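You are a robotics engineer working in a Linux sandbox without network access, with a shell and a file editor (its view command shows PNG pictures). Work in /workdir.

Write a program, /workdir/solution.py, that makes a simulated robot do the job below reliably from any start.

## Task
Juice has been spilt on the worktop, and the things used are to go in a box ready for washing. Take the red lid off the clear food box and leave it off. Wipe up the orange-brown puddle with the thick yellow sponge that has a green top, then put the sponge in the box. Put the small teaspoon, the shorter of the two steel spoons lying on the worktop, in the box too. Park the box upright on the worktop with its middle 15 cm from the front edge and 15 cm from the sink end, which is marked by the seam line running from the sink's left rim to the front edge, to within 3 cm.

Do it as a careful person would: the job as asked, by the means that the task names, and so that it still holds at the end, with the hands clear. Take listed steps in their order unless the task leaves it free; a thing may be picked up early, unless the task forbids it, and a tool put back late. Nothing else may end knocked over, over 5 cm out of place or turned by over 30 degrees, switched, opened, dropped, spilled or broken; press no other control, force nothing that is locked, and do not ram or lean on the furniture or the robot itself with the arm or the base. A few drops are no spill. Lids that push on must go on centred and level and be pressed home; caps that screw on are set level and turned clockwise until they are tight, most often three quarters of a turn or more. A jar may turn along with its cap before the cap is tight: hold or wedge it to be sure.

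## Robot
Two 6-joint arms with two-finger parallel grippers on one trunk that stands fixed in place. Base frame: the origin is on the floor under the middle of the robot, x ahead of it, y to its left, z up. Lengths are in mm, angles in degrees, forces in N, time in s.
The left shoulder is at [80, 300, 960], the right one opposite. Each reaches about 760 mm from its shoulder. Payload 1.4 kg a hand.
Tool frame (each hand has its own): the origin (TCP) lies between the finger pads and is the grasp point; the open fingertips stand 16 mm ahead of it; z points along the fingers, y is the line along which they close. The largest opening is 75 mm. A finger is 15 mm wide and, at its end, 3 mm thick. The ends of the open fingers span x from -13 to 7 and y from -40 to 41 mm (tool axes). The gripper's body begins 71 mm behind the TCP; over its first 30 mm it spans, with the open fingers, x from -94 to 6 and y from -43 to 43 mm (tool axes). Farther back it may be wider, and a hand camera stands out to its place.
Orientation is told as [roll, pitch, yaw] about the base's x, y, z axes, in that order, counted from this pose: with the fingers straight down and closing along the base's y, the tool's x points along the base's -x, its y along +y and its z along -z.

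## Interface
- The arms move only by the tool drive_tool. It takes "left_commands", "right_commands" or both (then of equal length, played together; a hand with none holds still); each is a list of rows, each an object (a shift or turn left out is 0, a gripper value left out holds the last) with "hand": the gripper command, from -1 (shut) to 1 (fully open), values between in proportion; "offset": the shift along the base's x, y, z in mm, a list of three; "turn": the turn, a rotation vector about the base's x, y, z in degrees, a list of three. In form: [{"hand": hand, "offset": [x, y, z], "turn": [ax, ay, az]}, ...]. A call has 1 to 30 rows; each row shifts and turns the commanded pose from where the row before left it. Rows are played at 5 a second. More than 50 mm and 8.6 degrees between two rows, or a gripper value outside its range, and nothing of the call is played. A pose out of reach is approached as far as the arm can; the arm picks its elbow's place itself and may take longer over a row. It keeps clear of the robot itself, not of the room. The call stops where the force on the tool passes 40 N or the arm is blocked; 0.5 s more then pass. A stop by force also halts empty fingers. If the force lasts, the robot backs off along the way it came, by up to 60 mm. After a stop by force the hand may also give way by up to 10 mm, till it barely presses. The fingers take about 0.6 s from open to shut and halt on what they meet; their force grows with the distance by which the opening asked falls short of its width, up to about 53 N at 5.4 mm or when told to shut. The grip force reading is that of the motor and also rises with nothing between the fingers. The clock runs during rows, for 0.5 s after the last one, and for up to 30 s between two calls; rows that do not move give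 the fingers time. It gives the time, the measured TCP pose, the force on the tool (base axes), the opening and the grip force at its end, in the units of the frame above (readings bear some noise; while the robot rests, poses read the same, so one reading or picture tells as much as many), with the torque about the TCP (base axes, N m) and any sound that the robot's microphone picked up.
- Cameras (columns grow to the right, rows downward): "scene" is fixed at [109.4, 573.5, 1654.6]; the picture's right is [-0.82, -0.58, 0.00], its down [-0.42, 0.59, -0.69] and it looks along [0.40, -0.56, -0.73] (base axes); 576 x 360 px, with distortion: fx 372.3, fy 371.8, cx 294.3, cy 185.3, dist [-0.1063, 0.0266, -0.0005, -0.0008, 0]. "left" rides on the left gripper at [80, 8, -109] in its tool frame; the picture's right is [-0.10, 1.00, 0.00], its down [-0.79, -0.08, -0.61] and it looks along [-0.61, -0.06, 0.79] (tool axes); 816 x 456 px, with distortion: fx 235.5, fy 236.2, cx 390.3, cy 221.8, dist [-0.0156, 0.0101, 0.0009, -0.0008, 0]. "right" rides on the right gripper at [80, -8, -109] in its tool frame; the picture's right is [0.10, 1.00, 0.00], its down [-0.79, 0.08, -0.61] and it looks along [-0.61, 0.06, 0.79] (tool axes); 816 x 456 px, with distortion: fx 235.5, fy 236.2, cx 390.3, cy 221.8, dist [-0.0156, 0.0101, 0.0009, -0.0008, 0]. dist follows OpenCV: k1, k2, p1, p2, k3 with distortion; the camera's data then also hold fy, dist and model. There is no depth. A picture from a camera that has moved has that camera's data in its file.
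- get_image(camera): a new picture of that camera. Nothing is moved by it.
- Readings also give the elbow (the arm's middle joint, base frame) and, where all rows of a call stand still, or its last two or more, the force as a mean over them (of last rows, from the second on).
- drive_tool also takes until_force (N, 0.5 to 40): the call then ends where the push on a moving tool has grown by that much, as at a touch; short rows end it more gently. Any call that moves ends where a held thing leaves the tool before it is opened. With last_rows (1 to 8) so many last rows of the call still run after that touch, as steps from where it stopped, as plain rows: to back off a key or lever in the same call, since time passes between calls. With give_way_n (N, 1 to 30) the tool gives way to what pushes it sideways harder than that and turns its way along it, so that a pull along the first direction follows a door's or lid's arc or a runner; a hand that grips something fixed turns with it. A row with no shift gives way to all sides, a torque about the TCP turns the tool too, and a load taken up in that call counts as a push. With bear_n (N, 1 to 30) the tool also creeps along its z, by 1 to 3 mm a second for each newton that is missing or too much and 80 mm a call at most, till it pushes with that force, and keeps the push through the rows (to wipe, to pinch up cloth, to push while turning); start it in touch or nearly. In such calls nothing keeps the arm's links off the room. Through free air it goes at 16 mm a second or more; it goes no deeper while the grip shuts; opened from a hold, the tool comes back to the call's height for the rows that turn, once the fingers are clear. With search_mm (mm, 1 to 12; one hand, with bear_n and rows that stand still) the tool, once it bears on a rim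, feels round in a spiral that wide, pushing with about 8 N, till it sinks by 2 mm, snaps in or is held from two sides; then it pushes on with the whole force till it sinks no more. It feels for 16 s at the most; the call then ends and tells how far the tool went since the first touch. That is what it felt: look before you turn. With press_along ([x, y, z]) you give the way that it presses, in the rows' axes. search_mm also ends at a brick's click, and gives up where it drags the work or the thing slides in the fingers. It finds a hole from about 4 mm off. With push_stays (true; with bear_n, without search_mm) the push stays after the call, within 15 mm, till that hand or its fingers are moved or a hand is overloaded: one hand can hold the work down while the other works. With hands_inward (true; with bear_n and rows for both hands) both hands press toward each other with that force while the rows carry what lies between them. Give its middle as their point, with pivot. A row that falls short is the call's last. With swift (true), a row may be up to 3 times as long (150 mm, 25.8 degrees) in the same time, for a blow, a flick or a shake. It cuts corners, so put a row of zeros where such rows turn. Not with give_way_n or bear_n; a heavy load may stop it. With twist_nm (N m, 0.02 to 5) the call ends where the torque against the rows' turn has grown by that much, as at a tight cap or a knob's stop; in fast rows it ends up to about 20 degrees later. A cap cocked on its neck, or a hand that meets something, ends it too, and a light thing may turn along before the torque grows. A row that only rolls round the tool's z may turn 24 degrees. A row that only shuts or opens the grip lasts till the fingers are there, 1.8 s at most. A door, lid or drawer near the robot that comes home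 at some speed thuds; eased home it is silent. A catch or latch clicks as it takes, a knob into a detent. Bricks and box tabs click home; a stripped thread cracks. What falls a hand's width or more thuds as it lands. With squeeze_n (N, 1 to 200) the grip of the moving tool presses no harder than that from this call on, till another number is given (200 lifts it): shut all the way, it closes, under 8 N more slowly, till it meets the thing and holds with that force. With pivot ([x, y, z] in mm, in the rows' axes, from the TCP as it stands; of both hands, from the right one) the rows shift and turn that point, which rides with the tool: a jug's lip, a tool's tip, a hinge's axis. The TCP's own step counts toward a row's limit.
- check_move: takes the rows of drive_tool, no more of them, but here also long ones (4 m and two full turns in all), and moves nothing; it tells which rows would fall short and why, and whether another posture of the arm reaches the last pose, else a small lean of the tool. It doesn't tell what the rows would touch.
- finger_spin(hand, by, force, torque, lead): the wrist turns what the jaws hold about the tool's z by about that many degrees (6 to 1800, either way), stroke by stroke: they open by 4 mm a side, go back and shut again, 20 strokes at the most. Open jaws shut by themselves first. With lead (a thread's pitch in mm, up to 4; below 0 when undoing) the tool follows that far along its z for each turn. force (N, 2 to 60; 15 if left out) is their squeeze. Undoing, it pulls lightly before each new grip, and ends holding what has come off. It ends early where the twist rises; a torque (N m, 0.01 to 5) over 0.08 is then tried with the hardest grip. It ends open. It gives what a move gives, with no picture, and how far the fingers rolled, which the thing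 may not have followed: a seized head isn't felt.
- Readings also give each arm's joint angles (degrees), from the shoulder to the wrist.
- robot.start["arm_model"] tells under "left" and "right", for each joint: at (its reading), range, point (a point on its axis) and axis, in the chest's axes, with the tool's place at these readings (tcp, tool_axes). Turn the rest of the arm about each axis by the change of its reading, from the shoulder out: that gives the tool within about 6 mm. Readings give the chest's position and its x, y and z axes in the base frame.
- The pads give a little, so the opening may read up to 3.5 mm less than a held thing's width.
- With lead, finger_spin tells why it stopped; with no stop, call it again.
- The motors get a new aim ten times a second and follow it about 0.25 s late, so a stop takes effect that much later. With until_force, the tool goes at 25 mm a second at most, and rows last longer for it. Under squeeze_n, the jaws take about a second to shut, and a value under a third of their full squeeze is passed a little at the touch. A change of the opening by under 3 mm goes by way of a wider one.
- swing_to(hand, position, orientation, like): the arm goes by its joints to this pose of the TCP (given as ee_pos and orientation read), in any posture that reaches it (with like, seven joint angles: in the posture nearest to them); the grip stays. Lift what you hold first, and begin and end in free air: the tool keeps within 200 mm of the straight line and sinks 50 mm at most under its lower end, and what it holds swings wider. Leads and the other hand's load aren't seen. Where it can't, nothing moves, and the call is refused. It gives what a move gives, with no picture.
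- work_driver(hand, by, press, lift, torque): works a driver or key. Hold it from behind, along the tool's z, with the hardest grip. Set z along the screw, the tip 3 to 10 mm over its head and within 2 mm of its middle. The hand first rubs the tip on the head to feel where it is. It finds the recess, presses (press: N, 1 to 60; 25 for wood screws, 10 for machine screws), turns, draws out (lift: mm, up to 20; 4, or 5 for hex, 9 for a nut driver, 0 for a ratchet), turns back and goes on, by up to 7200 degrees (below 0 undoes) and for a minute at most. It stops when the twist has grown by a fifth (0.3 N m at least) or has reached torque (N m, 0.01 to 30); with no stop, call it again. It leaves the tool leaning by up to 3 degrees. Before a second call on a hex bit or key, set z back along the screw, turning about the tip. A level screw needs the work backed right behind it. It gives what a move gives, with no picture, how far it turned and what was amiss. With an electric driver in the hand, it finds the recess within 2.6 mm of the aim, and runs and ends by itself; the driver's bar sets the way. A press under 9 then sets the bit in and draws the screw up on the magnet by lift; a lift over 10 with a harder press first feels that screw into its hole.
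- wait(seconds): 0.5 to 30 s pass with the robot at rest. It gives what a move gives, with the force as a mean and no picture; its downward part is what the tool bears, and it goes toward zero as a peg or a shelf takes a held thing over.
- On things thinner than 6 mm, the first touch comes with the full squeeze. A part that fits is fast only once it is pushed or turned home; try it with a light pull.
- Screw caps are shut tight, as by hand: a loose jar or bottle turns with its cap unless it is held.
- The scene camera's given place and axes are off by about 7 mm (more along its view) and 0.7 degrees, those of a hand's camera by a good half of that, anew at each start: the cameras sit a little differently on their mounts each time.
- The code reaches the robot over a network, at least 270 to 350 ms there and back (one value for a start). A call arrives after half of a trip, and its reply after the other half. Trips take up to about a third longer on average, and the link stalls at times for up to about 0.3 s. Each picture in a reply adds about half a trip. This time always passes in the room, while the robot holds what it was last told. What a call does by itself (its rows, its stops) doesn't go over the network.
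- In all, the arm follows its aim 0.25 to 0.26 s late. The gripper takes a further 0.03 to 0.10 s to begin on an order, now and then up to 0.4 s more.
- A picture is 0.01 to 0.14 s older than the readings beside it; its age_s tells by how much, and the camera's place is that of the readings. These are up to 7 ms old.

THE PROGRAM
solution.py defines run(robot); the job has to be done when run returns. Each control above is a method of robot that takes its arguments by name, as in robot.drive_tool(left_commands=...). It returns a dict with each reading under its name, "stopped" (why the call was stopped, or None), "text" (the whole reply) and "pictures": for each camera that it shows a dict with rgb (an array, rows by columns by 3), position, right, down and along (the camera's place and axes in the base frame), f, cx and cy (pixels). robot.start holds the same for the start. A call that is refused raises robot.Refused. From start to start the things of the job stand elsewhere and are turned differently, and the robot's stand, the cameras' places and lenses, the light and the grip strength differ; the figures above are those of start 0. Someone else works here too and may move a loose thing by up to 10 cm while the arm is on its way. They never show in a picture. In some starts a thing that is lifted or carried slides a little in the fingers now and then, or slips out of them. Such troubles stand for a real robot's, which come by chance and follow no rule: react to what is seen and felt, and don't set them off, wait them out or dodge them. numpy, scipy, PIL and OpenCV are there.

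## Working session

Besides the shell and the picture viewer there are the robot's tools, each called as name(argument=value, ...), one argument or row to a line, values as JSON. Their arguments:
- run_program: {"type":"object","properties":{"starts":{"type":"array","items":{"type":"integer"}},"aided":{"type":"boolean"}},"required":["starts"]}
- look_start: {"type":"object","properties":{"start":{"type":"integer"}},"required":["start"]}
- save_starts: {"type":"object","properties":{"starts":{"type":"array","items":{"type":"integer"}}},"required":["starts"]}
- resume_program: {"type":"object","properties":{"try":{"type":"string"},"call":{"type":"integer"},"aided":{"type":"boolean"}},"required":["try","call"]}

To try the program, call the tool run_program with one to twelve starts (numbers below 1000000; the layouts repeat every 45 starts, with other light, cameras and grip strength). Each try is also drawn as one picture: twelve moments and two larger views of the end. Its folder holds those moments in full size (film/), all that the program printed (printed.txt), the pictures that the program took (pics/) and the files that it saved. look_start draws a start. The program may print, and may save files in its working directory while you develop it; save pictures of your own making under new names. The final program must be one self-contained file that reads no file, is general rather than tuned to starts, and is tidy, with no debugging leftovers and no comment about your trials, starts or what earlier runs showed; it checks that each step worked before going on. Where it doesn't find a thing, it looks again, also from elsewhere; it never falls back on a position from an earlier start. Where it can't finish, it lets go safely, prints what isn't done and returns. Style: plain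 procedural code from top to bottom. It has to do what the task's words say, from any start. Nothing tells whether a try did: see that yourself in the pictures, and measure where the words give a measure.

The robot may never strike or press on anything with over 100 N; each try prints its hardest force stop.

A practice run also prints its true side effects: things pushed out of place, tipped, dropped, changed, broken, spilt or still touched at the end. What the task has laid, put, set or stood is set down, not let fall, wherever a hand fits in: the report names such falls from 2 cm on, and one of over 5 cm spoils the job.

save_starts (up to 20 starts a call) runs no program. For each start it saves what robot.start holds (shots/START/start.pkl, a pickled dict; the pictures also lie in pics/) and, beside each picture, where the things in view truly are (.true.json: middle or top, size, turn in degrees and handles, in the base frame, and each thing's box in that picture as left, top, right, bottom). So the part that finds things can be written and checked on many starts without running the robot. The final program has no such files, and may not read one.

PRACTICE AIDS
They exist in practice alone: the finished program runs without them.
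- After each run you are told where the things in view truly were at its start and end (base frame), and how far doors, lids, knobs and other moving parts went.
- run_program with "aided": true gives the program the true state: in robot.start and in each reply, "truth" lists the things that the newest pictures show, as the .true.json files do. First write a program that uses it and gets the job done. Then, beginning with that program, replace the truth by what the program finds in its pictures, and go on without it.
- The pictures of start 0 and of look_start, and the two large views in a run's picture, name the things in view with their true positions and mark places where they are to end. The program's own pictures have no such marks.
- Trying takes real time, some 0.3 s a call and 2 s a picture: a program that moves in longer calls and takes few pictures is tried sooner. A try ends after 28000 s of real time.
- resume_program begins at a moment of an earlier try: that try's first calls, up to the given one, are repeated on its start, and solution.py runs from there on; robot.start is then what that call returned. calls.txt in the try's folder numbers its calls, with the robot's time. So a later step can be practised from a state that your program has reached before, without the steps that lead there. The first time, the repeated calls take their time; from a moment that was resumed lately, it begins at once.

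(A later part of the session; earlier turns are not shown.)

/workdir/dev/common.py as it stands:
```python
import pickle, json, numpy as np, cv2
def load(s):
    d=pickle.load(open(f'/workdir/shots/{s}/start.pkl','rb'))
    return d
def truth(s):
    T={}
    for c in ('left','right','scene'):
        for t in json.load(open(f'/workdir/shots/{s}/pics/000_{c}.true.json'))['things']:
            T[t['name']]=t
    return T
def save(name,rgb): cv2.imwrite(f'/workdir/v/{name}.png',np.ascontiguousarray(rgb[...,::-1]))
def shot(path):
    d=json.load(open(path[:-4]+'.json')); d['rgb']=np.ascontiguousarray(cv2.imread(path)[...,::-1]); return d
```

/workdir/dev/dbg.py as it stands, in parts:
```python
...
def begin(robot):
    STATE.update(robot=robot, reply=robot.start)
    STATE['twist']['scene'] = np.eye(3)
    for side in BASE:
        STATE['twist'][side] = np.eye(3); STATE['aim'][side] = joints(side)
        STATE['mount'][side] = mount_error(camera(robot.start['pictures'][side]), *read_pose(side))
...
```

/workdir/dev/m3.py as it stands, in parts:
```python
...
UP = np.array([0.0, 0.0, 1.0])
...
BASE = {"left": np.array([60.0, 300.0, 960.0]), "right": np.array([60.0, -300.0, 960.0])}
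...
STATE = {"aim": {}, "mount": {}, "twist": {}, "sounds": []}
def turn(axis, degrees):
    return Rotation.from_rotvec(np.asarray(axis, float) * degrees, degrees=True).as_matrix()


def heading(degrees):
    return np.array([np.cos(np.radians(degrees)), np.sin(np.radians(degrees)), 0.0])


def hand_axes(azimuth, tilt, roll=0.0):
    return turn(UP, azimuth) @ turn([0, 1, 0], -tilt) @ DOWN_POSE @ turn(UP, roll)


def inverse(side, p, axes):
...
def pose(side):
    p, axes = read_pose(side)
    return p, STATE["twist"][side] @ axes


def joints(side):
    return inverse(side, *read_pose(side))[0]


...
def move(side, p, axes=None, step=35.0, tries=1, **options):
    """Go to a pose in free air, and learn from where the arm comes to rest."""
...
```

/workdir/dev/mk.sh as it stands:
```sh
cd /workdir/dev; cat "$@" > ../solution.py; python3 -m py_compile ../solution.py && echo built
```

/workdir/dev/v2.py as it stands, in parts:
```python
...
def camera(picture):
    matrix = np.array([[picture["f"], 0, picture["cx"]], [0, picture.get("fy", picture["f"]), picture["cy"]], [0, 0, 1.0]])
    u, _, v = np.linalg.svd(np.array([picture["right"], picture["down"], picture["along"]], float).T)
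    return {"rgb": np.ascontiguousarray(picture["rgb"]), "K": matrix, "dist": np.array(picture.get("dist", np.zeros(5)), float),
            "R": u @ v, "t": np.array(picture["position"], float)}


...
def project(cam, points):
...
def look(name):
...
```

View /workdir/v/a.png

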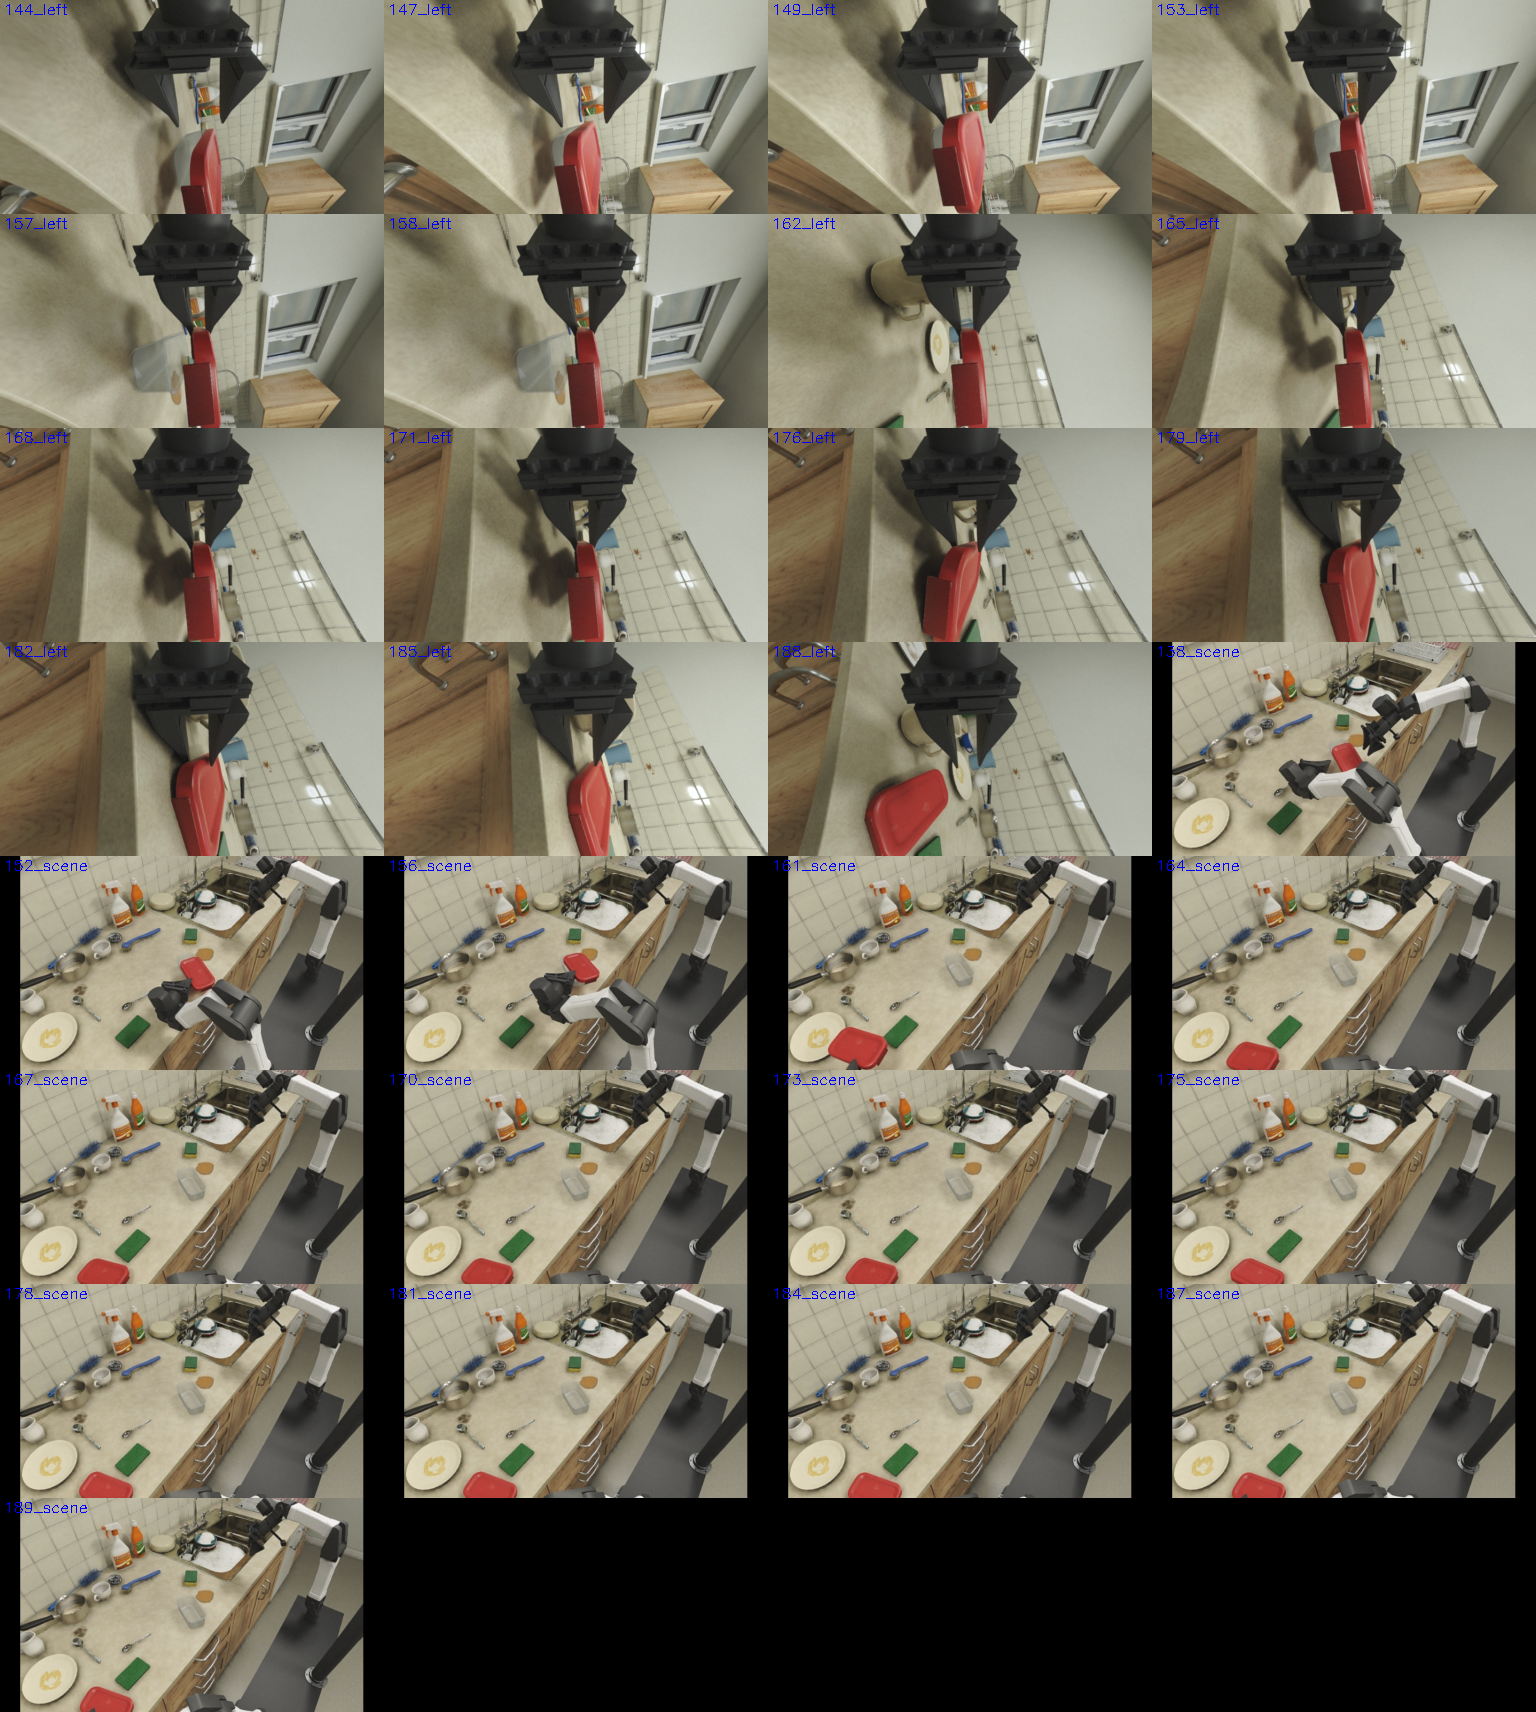

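```bash
cd /workdir/dev; cat > t13.py <<'EOF'
exec(open('m3.py').read()); exec(open('v2.py').read())
from common import *
np.set_printoptions(precision=1,suppress=True,linewidth=200)
for s in range(45):
    d=load(s); T=truth(s); b=np.array(T['food box']['centre'],float); cam=camera(d['pictures']['scene'])
    pts={'lidspot':(-110,495),'long':(136,392),'goal':(-85,-165),'seam':(-235,-315)}
    out=[k for k,v in pts.items() if not ((project(cam,[b[0]+v[0],b[1]+v[1],900])[0]>10).all() and (project(cam,[b[0]+v[0],b[1]+v[1],900])[0]<[566,350]).all())]
    print(s,b[:2],cam['t'].round(),int(cam['K'][0,0]),out,'L',np.round(d['left_ee_pos']),'R',np.round(d['right_ee_pos']))
for p,t in (((300,330,1080),15),((300,330,1100),25),((380,330,1120),20),((500,200,1150),30),((180,560,1080),20)):
    az=np.degrees(np.arctan2(p[1]-300,p[0]-60)); print(p,t,inverse('left',p,hand_axes(az,t)))
EOF
python3 t13.py
```

```text
0 [620.  50.] [ 109.  574. 1655.] 372 [] L [307. 303. 886.] R [ 306. -299.  885.]
1 [570.  50.] [ 178.  482. 1775.] 450 ['lidspot'] L [299. 246. 886.] R [ 300. -244.  884.]
2 [570.  50.] [1053. -151. 1672.] 414 [] L [300. 246. 885.] R [ 302. -245.  884.]
3 [570.  50.] [ 237. -454. 1750.] 381 [] L [296. 245. 888.] R [ 302. -243.  885.]
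4 [570. 100.] [ 561.  722. 1537.] 414 ['lidspot', 'long'] L [300. 246. 885.] R [ 300. -244.  884.]
5 [520.   0.] [  40. -469. 1792.] 450 ['seam'] L [ 306.  298. 1033.] R [ 236. -462. 1034.]
6 [570.   0.] [ 703.  558. 1644.] 423 ['lidspot', 'long'] L [300. 246. 885.] R [ 300. -244.  884.]
7 [520.   0.] [ 295. -705. 1695.] 450 ['seam'] L [ 306.  302. 1034.] R [ 238. -464. 1035.]
8 [620. 100.] [ 122. -888. 1822.] 450 [] L [306. 302. 885.] R [ 308. -302.  885.]
9 [520.   0.] [ 472.  528. 1724.] 426 ['lidspot', 'long'] L [ 306.  300. 1033.] R [ 237. -463. 1035.]
10 [520. 100.] [ 834.  529. 1647.] 400 ['lidspot', 'long'] L [ 303.  301. 1032.] R [ 238. -462. 1034.]
11 [570.   0.] [ 862.  588. 1514.] 419 ['lidspot', 'long'] L [296. 247. 889.] R [ 299. -244.  884.]
12 [520.   0.] [1032. -448. 1694.] 417 [] L [ 306.  300. 1032.] R [ 236. -464. 1035.]
13 [520.   0.] [ 451. -782. 1643.] 450 [] L [ 303.  302. 1032.] R [ 237. -462. 1034.]
14 [520.   0.] [ 877.  496. 1651.] 450 ['lidspot', 'long'] L [ 303.  302. 1031.] R [ 236. -462. 1034.]
15 [520.  50.] [   6. -621. 1641.] 335 [] L [ 316.  302. 1033.] R [ 236. -463. 1035.]
16 [570.   0.] [ 190.  400. 1746.] 394 ['lidspot'] L [300. 246. 885.] R [ 300. -244.  884.]
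17 [620.   0.] [  73. -423. 1694.] 450 ['seam'] L [306. 298. 885.] R [ 307. -300.  884.]
18 [570.   0.] [ 127. -412. 1692.] 450 ['seam'] L [296. 247. 889.] R [ 299. -246.  884.]
19 [570.  50.] [ 192.  460. 1749.] 428 ['lidspot'] L [299. 244. 886.] R [ 301. -246.  885.]
20 [620.  50.] [ 107.  563. 1624.] 360 ['lidspot'] L [308. 300. 884.] R [ 306. -298.  884.]
21 [570.   0.] [ 772.  966. 1633.] 450 ['lidspot', 'long'] L [296. 247. 886.] R [ 302. -246.  885.]
22 [570.   0.] [ 608. -714. 1507.] 383 [] L [300. 246. 884.] R [ 300. -244.  885.]
23 [570.  50.] [ 885.  397. 1747.] 360 ['long'] L [300. 246. 886.] R [ 300. -246.  885.]
24 [620.  50.] [ 532. -612. 1696.] 450 ['seam'] L [308. 302. 885.] R [ 307. -299.  884.]
25 [570.   0.] [ 690.  619. 1582.] 448 ['lidspot', 'long'] L [299. 244. 885.] R [ 300. -244.  885.]
26 [520. 100.] [ 976. -190. 1852.] 392 [] L [ 306.  300. 1031.] R [ 242. -465. 1034.]
27 [570.   0.] [ 604.  680. 1517.] 415 ['lidspot', 'long'] L [300. 245. 885.] R [ 301. -244.  885.]
28 [620. 100.] [ 102.  562. 1592.] 363 ['lidspot'] L [306. 300. 885.] R [ 307. -300.  885.]
29 [570.  50.] [ 206. -510. 1656.] 356 [] L [299. 244. 886.] R [ 300. -244.  884.]
30 [520. 100.] [ 678. -532. 1811.] 434 [] L [ 318.  302. 1032.] R [ 237. -463. 1034.]
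31 [570.  50.] [ 352. -538. 1675.] 450 ['seam'] L [299. 246. 884.] R [ 300. -245.  884.]
32 [520.   0.] [ 127. -580. 1758.] 332 [] L [ 305.  300. 1033.] R [ 236. -462. 1034.]
33 [570.  50.] [ 504. -664. 1538.] 405 [] L [302. 244. 886.] R [ 299. -245.  884.]
34 [520.  50.] [ 672. -766. 1630.] 444 [] L [ 307.  303. 1033.] R [ 235. -461. 1034.]
35 [520. 100.] [  32.  359. 1858.] 388 [] L [ 237.  463. 1035.] R [ 471. -442.  886.]
36 [520. 100.] [ 376. -588. 1811.] 450 [] L [ 306.  301. 1033.] R [ 237. -463. 1035.]
37 [620.   0.] [  95.  627. 1506.] 344 [] L [303. 302. 890.] R [ 306. -303.  884.]
38 [520.  50.] [ -47. -616. 2099.] 450 [] L [ 306.  303. 1033.] R [ 237. -463. 1035.]
39 [570. 100.] [ 233. -476. 1693.] 348 [] L [300. 244. 885.] R [ 301. -244.  884.]
40 [570.  50.] [ 161. -348. 1752.] 450 ['seam'] L [300. 246. 885.] R [ 300. -244.  884.]
41 [570.  50.] [ 784. -595. 1552.] 450 [] L [300. 244. 885.] R [ 300. -246.  884.]
42 [520. 100.] [  20. -582. 1696.] 328 [] L [ 306.  300. 1033.] R [ 236. -463. 1034.]
43 [520.  50.] [ 409. -708. 1718.] 450 [] L [ 306.  302. 1033.] R [ 236. -462. 1034.]
44 [570.  50.] [ 175. -565. 1591.] 354 [] L [299. 246. 885.] R [ 301. -244.  885.]
(300, 330, 1080) 15 (array([ 7.1, -6.3, 86.4, 84.9, -0. ,  0. ]), np.float64(100.11558129375959))
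(300, 330, 1100) 25 (array([  7.1, -13.5,  88.9,  79.6,   0. ,  -0. ]), np.float64(107.01433550946217))
(380, 330, 1120) 20 (array([ 5.4, 11.4, 58. , 90.5,  0. , -0. ]), np.float64(37.980297997866785))
(500, 200, 1150) 30 (array([-12.8,  39.7,  13.8,  96.5,  -0. ,   0. ]), np.float64(-30.140885899167756))
(180, 560, 1080) 20 (array([65.2, -1.6, 82.7, 78.9, -0. , -0. ]), np.float64(90.54775038087877))
```

```bash
cd /workdir/dev; cat > e.py <<'EOF'


def post(side, azimuth, reach, z, tilt):
    return np.array([*(BASE[side] + reach * heading(azimuth))[:2], z]), hand_axes(azimuth, tilt)


def run(robot):
    begin(robot)
    for side in BASE:
        p, axes = pose(side)
        if p[2] < 1000:
            move(side, [p[0], p[1], 1020], turn(np.cross(UP, heading(joints(side)[0])), -10) @ axes)
    cams = []
    for side, posts in (('right', ((18, 310, 1090, 22), (12, 500, 1060, 35), (-15, 300, 1090, 22))), ('left', ((-20, 310, 1090, 22), (-8, 500, 1060, 35), (28, 340, 1090, 22)))):
        for v in posts:
            move(side, *post(side, *v), step=45)
            cam = look(side); cam.update(pose=pose(side), side=side, q=joints(side), twist=STATE['twist'][side]); cams.append(cam)
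    cam = look('scene'); cam['side'] = 'scene'; cams.append(cam)
    pickle.dump(cams, open('cams.pkl', 'wb'))
EOF
sh mk.sh m3.py v2.py l1.py dbg.py e.py
```

```text
built
```

run_program(
  starts=[0,3,5,8,20,35],
)

```text
start 0: the program ran to its end; ended at 19 s after 15 calls; force stops 0; side effects: sponge was laid on the spill, not wiped over it; picture: runs/044_start0/film.png
truly, at the start (base frame, mm): food box middle [620.0, 50.0, 930.0], turned 0.0 degrees; sponge middle [670.0, -160.0, 916.0]; teaspoon middle [616.0, 291.0, 907.0], turned 78.0 degrees; worktop top [760.0, 520.0, 900.0], turned -90.0 degrees; scouring pad middle [530.0, 400.0, 905.0]; top kitchen drawer middle [622.0, 85.0, 777.0], slid to 0.0 (shut 0.0, open 475.0); lid middle [620.0, 50.0, 959.0], turned 0.0 degrees; mug middle [510.0, 684.0, 954.0], turned -90.0 degrees
truly, at the end (base frame, mm): food box middle [620.0, 50.0, 930.0], turned 0.0 degrees; sponge middle [670.0, -160.0, 916.0]; teaspoon middle [616.0, 291.0, 907.0], turned 78.0 degrees; worktop top [760.0, 520.0, 900.0], turned -90.0 degrees; scouring pad middle [530.0, 400.0, 905.0]; mug middle [510.0, 684.0, 954.0], turned -90.0 degrees
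truly, parts that move: top kitchen drawer slides from 0 (shut) to 475 (open) mm: 0 at the start, 0 to 0 on the way, 0 at the end

start 3: the program ran to its end; ended at 19 s after 15 calls; force stops 0; side effects: sponge was laid on the spill, not wiped over it; picture: runs/044_start3/film.png
truly, at the start (base frame, mm): food box middle [570.0, 50.0, 930.0], turned 0.0 degrees; sponge middle [548.0, -238.0, 945.0]; teaspoon middle [692.0, 249.0, 907.0], turned -3.0 degrees; worktop top [710.0, 520.0, 900.0], turned -90.0 degrees; scouring pad middle [480.0, 400.0, 905.0]; top kitchen drawer middle [572.0, 85.0, 777.0], slid to 0.0 (shut 0.0, open 475.0); lid middle [570.0, 50.0, 959.0], turned 0.0 degrees; second kitchen drawer middle [572.0, 85.0, 634.0], slid to 0.0 (shut 0.0, open 475.0)
truly, at the end (base frame, mm): food box middle [570.0, 50.0, 930.0], turned 0.0 degrees; sponge middle [548.0, -238.0, 945.0]; teaspoon middle [692.0, 249.0, 907.0], turned -3.0 degrees; worktop top [710.0, 520.0, 900.0], turned -90.0 degrees; scouring pad middle [480.0, 400.0, 905.0]; mug middle [460.0, 684.0, 954.0], turned -90.0 degrees; side plate middle [710.0, 600.0, 910.0], turned -60.0 degrees; plain spoon middle [706.0, 442.0, 905.0], turned -2.0 degrees
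truly, parts that move: top kitchen drawer slides from 0 (shut) to 475 (open) mm: 0 at the start, 0 to 0 on the way, 0 at the end; second kitchen drawer slides from 0 (shut) to 475 (open) mm: 0 at the start, 0 to 0 on the way, 0 at the end

start 5: the program ran to its end; ended at 17 s after 13 calls; force stops 0; side effects: sponge was laid on the spill, not wiped over it; picture: runs/044_start5/film.png
truly, at the start (base frame, mm): food box middle [520.0, 0.0, 930.0], turned 0.0 degrees; sponge middle [656.0, -130.0, 916.0]; teaspoon middle [664.0, 199.0, 907.0], turned -90.0 degrees; worktop top [660.0, 470.0, 900.0], turned -90.0 degrees; scouring pad middle [430.0, 350.0, 905.0]; mug middle [410.0, 634.0, 954.0], turned -90.0 degrees; lid middle [520.0, 0.0, 959.0], turned 0.0 degrees; plain spoon middle [656.0, 392.0, 905.0], turned -2.0 degrees; top kitchen drawer middle [522.0, 35.0, 777.0], slid to 0.0 (shut 0.0, open 475.0)
truly, at the end (base frame, mm): food box middle [520.0, 0.0, 930.0], turned 0.0 degrees; sponge middle [656.0, -130.0, 916.0]; teaspoon middle [664.0, 199.0, 907.0], turned -90.0 degrees; worktop top [660.0, 470.0, 900.0], turned -90.0 degrees; scouring pad middle [430.0, 350.0, 905.0]; mug middle [410.0, 634.0, 954.0], turned -90.0 degrees; side plate middle [660.0, 550.0, 910.0], turned -60.0 degrees; plain spoon middle [656.0, 392.0, 905.0], turned -2.0 degrees; lid middle [520.0, 0.0, 959.0], turned 0.0 degrees
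truly, parts that move: top kitchen drawer slides from 0 (shut) to 475 (open) mm: 0 at the start, 0 to 0 on the way, 0 at the end

start 8: the program ran to its end; ended at 19 s after 15 calls; force stops 0; side effects: sponge was laid on the spill, not wiped over it; picture: runs/044_start8/film.png
truly, at the start (base frame, mm): food box middle [620.0, 100.0, 930.0], turned 0.0 degrees; sponge middle [756.0, -51.0, 916.0]; teaspoon middle [729.0, 244.0, 907.0], turned 109.0 degrees; worktop top [760.0, 570.0, 900.0], turned -90.0 degrees; scouring pad middle [530.0, 450.0, 905.0]; top kitchen drawer middle [622.0, 135.0, 777.0], slid to 0.0 (shut 0.0, open 475.0); lid middle [620.0, 100.0, 959.0], turned 0.0 degrees; second kitchen drawer middle [622.0, 135.0, 634.0], slid to 0.0 (shut 0.0, open 475.0)
truly, at the end (base frame, mm): food box middle [620.0, 100.0, 930.0], turned 0.0 degrees; sponge middle [756.0, -51.0, 916.0]; teaspoon middle [729.0, 244.0, 907.0], turned 109.0 degrees; worktop top [760.0, 570.0, 900.0], turned -90.0 degrees; scouring pad middle [530.0, 450.0, 905.0]; mug middle [510.0, 734.0, 954.0], turned -90.0 degrees
truly, parts that move: top kitchen drawer slides from 0 (shut) to 475 (open) mm: 0 at the start, 0 to 0 on the way, 0 at the end; second kitchen drawer slides from 0 (shut) to 475 (open) mm: 0 at the start, 0 to 0 on the way, 0 at the end

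start 20: the program ran to its end; ended at 20 s after 15 calls; force stops 0; side effects: sponge was laid on the spill, not wiped over it; picture: runs/044_start20/film.png
truly, at the start (base frame, mm): food box middle [620.0, 50.0, 930.0], turned 0.0 degrees; sponge middle [822.0, -195.0, 916.0]; teaspoon middle [579.0, 302.0, 907.0], turned 3.0 degrees; worktop top [760.0, 520.0, 900.0], turned -90.0 degrees; scouring pad middle [530.0, 400.0, 905.0]; top kitchen drawer middle [622.0, 85.0, 777.0], slid to 0.0 (shut 0.0, open 475.0); lid middle [620.0, 50.0, 959.0], turned 0.0 degrees; mug middle [510.0, 684.0, 954.0], turned -90.0 degrees
truly, at the end (base frame, mm): food box middle [620.0, 50.0, 930.0], turned 0.0 degrees; sponge middle [822.0, -195.0, 916.0]; teaspoon middle [579.0, 302.0, 907.0], turned 3.0 degrees; worktop top [760.0, 520.0, 900.0], turned -90.0 degrees; scouring pad middle [530.0, 400.0, 905.0]; mug middle [510.0, 684.0, 954.0], turned -90.0 degrees
truly, parts that move: top kitchen drawer slides from 0 (shut) to 475 (open) mm: 0 at the start, 0 to 0 on the way, 0 at the end; second kitchen drawer slides from 0 (shut) to 475 (open) mm: 0 at the start, 0 to 0 on the way, 0 at the end

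start 35: the program ran to its end; ended at 19 s after 14 calls; force stops 0; side effects: sponge was laid on the spill, not wiped over it; picture: runs/044_start35/film.png
truly, at the start (base frame, mm): food box middle [520.0, 100.0, 930.0], turned 0.0 degrees; sponge middle [670.0, -145.0, 916.0]; teaspoon middle [511.0, 210.0, 907.0], turned -165.0 degrees; worktop top [660.0, 570.0, 900.0], turned -90.0 degrees; scouring pad middle [430.0, 450.0, 905.0]; bowl middle [741.0, -515.0, 882.0], turned -90.0 degrees; bowl middle [741.0, -515.0, 854.0], turned -90.0 degrees; bowl middle [741.0, -515.0, 826.0], turned -90.0 degrees; patterned fork middle [739.0, -361.0, 833.0], turned 47.0 degrees; slim teaspoon middle [732.0, -333.0, 826.0], turned 12.0 degrees; small whisk middle [763.0, -378.0, 845.0], turned 84.0 degrees; slim teaspoon middle [731.0, -324.0, 826.0], turned 1.0 degrees; small fork middle [766.0, -373.0, 830.0], turned 138.0 degrees; small fork middle [775.0, -372.0, 832.0], turned 155.0 degrees; patterned spoon middle [749.0, -360.0, 833.0], turned 60.0 degrees; mug middle [746.0, -349.0, 798.0], turned -162.0 degrees
truly, at the end (base frame, mm): food box middle [520.0, 100.0, 930.0], turned 0.0 degrees; sponge middle [670.0, -145.0, 916.0]; teaspoon middle [511.0, 210.0, 907.0], turned -165.0 degrees; worktop top [660.0, 570.0, 900.0], turned -90.0 degrees; scouring pad middle [430.0, 450.0, 905.0]; mug middle [410.0, 734.0, 954.0], turned -90.0 degrees; plain spoon middle [656.0, 492.0, 905.0], turned -2.0 degrees; side plate middle [660.0, 650.0, 910.0], turned -60.0 degrees; lid middle [520.0, 100.0, 959.0], turned 0.0 degrees
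truly, parts that move: top kitchen drawer slides from 0 (shut) to 475 (open) mm: 0 at the start, 0 to 0 on the way, 0 at the end; second kitchen drawer slides from 0 (shut) to 475 (open) mm: 0 at the start, 0 to 0 on the way, 0 at the end
```

```bash
cd /workdir/dev; ls -la; cat m3.py
```

```text
total 148
drwxr-xr-x 2 agent agent 4096 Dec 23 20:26 .
drwxr-xr-x 9 agent agent 4096 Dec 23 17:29 ..
-rw-r--r-- 1 agent agent  538 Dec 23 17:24 common.py
-rw-r--r-- 1 agent agent 1581 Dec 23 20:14 dbg.py
-rw-r--r-- 1 agent agent  858 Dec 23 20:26 e.py
-rw-r--r-- 1 agent agent  967 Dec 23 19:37 geo.py
-rw-r--r-- 1 agent agent 1595 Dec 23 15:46 kin.py
-rw-r--r-- 1 agent agent 1212 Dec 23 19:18 l1.py
-rw-r--r-- 1 agent agent 2817 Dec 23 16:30 lib0.py
-rw-r--r-- 1 agent agent 5253 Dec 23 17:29 m1.py
-rw-r--r-- 1 agent agent 5920 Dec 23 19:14 m2.py
-rw-r--r-- 1 agent agent 6728 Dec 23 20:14 m3.py
-rw-r--r-- 1 agent agent   95 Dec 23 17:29 mk.sh
-rw-r--r-- 1 agent agent  907 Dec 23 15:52 sheet.py
-rw-r--r-- 1 agent agent 1044 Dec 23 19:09 t1.py
-rw-r--r-- 1 agent agent  611 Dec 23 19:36 t10.py
-rw-r--r-- 1 agent agent  786 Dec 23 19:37 t11.py
-rw-r--r-- 1 agent agent 1400 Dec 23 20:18 t12.py
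-rw-r--r-- 1 agent agent  838 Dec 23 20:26 t13.py
-rw-r--r-- 1 agent agent 3096 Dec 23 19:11 t2.py
-rw-r--r-- 1 agent agent 3269 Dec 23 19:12 t3.py
-rw-r--r-- 1 agent agent  913 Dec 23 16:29 t4.py
-rw-r--r-- 1 agent agent 1079 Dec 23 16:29 t5.py
-rw-r--r-- 1 agent agent  406 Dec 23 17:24 t6.py
-rw-r--r-- 1 agent agent  529 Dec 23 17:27 t7.py
-rw-r--r-- 1 agent agent 1026 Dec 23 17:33 t8.py
-rw-r--r-- 1 agent agent 1804 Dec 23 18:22 t9.py
-rw-r--r-- 1 agent agent 8061 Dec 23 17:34 v1.py
-rw-r--r-- 1 agent agent 8343 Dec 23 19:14 v2.py
-rw-r--r-- 1 agent agent 6401 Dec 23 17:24 vis0.py
import re

import cv2
import numpy as np
from scipy.ndimage import map_coordinates
from scipy.optimize import least_squares
from scipy.spatial.transform import Rotation

TOP = 900.0
UP = np.array([0.0, 0.0, 1.0])
DOWN_POSE = np.diag([-1.0, 1.0, -1.0])
BASE = {"left": np.array([60.0, 300.0, 960.0]), "right": np.array([60.0, -300.0, 960.0])}
WRIST = np.array([-44.0, 0.0, -166.5])
SHOULDER, UPPER_ARM, FOREARM, WRIST_LINK, ELBOW_BEND = 20.0, 264.0, 252.2, 74.0, 13.8
STICTION = np.array([0.18, 0.62, 0.5, 0.3, 0.37, 0.32])
STIFFNESS = np.array([80.0, 80.0, 80.0, 11.0, 11.0, 11.0])
STATE = {"aim": {}, "mount": {}, "twist": {}, "sounds": []}


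def turn(axis, degrees):
    return Rotation.from_rotvec(np.asarray(axis, float) * degrees, degrees=True).as_matrix()


def heading(degrees):
    return np.array([np.cos(np.radians(degrees)), np.sin(np.radians(degrees)), 0.0])


def hand_axes(azimuth, tilt, roll=0.0):
    return turn(UP, azimuth) @ turn([0, 1, 0], -tilt) @ DOWN_POSE @ turn(UP, roll)


def inverse(side, p, axes):
    wrist = np.asarray(p) + axes @ WRIST - BASE[side]
    azimuth = np.degrees(np.arctan2(wrist[1], wrist[0]))
    out, along = heading(azimuth), axes[:, 2]
    yaw = np.degrees(np.arcsin(np.clip(along @ np.cross(UP, out), -1, 1)))
    pitch = np.arctan2(along @ out, along[2]) % (2 * np.pi)
    r = wrist @ out - SHOULDER - WRIST_LINK * np.sin(pitch)
    h = wrist[2] - WRIST_LINK * np.cos(pitch)
    span = np.hypot(r, h)
    bend = np.arccos(np.clip((span ** 2 - UPPER_ARM ** 2 - FOREARM ** 2) / (2 * UPPER_ARM * FOREARM), -1, 1))
    lift = np.degrees(np.arctan2(r, h) - np.arctan2(FOREARM * np.sin(bend), UPPER_ARM + FOREARM * np.cos(bend)))
    elbow = np.degrees(bend) + ELBOW_BEND
    x0 = out * np.cos(pitch) - UP * np.sin(pitch)
    roll = np.degrees(np.arctan2(axes[:, 0] @ np.cross(along, x0), axes[:, 0] @ x0))
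    return np.array([azimuth, lift, elbow, np.degrees(pitch) - lift - elbow, yaw, roll]), UPPER_ARM + FOREARM - span


def forward(side, q):
    out = heading(q[0])
    lift, fore, pitch, yaw, roll = np.radians([q[1], q[1] + q[2] - ELBOW_BEND, q[1] + q[2] + q[3], q[4], q[5]])
    links = np.array([UPPER_ARM, FOREARM, WRIST_LINK])
    wrist = BASE[side] + out * (SHOULDER + links @ np.sin([lift, fore, pitch])) + UP * (links @ np.cos([lift, fore, pitch]))
    along = np.cos(yaw) * (out * np.sin(pitch) + UP * np.cos(pitch)) + np.cross(UP, out) * np.sin(yaw)
    x0 = out * np.cos(pitch) - UP * np.sin(pitch)
    x = x0 * np.cos(roll) + np.cross(along, x0) * np.sin(roll)
    axes = np.column_stack([x, np.cross(along, x), along])
    return wrist - axes @ WRIST, axes


def reachable(side, p, axes, spare=8.0):
    q, left = inverse(side, p, axes)
    return left > spare and abs(q[3]) < 84 and abs(q[4]) < 80 and abs(q[5]) < 113 and q[1] < 113 and q[2] < 168


def read_pose(side):
    reply = STATE["reply"]
    axes = Rotation.from_euler("xyz", reply[side + "_orientation"], degrees=True).as_matrix() @ DOWN_POSE
    return np.array(reply[side + "_ee_pos"], float), axes


def pose(side):
    p, axes = read_pose(side)
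    return p, STATE["twist"][side] @ axes


def joints(side):
    return inverse(side, *read_pose(side))[0]


def opening(side):
    return STATE["reply"][side + "_opening"]


def rows_through(poses):
    return [{"offset": (p1 - p0).tolist(), "turn": Rotation.from_matrix(r1 @ r0.T).as_rotvec(degrees=True).tolist()}
            for (p0, r0), (p1, r1) in zip(poses, poses[1:])]


def play(rows, **options):
    """Play rows of one hand or of both; a stop leaves the motors aiming at where the arms stand."""
    for first in range(0, max(map(len, rows.values())), 30):
        reply = STATE["robot"].drive_tool(**{side + "_commands": rows[side][first:first + 30] for side in rows}, **options)
        STATE["reply"] = reply
        STATE["sounds"] += [word for line in reply["text"].splitlines() if line.startswith("heard") for word in re.findall(r"\w+", line)]
        if reply["stopped"]:
            STATE["aim"].update({side: joints(side) for side in BASE})
            return False
    return True


def steer(paths, step, width=None, **options):
    """Take the motors' aim of each hand through its list of joint angles."""
    rows = {side: [] for side in paths}
    for targets in zip(*paths.values()):
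        def legs(count):
            return {side: rows_through([forward(side, q) for q in np.linspace(STATE["aim"][side], target, count)])
                    for side, target in zip(paths, targets)}
        pace = max(max(np.linalg.norm(row["offset"]) / step, np.linalg.norm(row["turn"]) / min(7.5, step / 2))
                   for leg in legs(13).values() for row in leg)
        for side, leg in legs(int(12 * pace) + 2).items():
            rows[side] += leg
        STATE["aim"].update(zip(paths, targets))
    for side in rows if width is not None else ():
        rows[side][0]["hand"] = width / 37.5 - 1
    return play(rows, **options)


def solve(side, p, axes):
    return inverse(side, p, STATE["twist"][side].T @ axes)[0]


def loaded(side, q, force):
    """The aim at which the soft arm, standing at q, pushes with this force."""
    levers = np.array([forward(side, q + d)[0] - forward(side, q)[0] for d in 0.01 * np.eye(6)]) / np.radians(10)
    return q + np.degrees(levers @ np.asarray(force, float) / STIFFNESS)


def aims(side, poses, force=(0, 0, 0)):
    """Joint aims that lead through the poses, each beyond its pose by the friction of the joints."""
    last, targets = joints(side), []
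    lead = np.clip(STATE["aim"][side] - loaded(side, last, force), -STICTION, STICTION)
    for p, axes in poses:
        goal = solve(side, p, axes)
        lead = np.where(np.abs(goal - last) > 0.08, np.sign(goal - last) * STICTION, lead)
        targets.append(loaded(side, goal, force) + lead)
        last = goal
    return targets


def trace(side, poses, step=35.0, force=(0, 0, 0), **options):
    return steer({side: aims(side, poses, force)}, step, **options)


def move(side, p, axes=None, step=35.0, tries=1, **options):
    """Go to a pose in free air, and learn from where the arm comes to rest."""
    axes = pose(side)[1] if axes is None else axes
    for attempt in range(tries):
        if attempt and np.linalg.norm(pose(side)[0] - p) < 1.5:
            break
        if not trace(side, [(p, axes)], step, **options):
            return False
        STATE["aim"][side] = joints(side) + np.clip(STATE["aim"][side] - joints(side), -1.1 * STICTION, 1.1 * STICTION)
    return True


def push(side, q, force, step=15.0):
    return steer({side: [loaded(side, q, force)]}, step)


def grip(side, width, squeeze=200):
    play({side: [{"hand": width / 37.5 - 1}, {}]}, squeeze_n=squeeze)
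    return opening(side)
```

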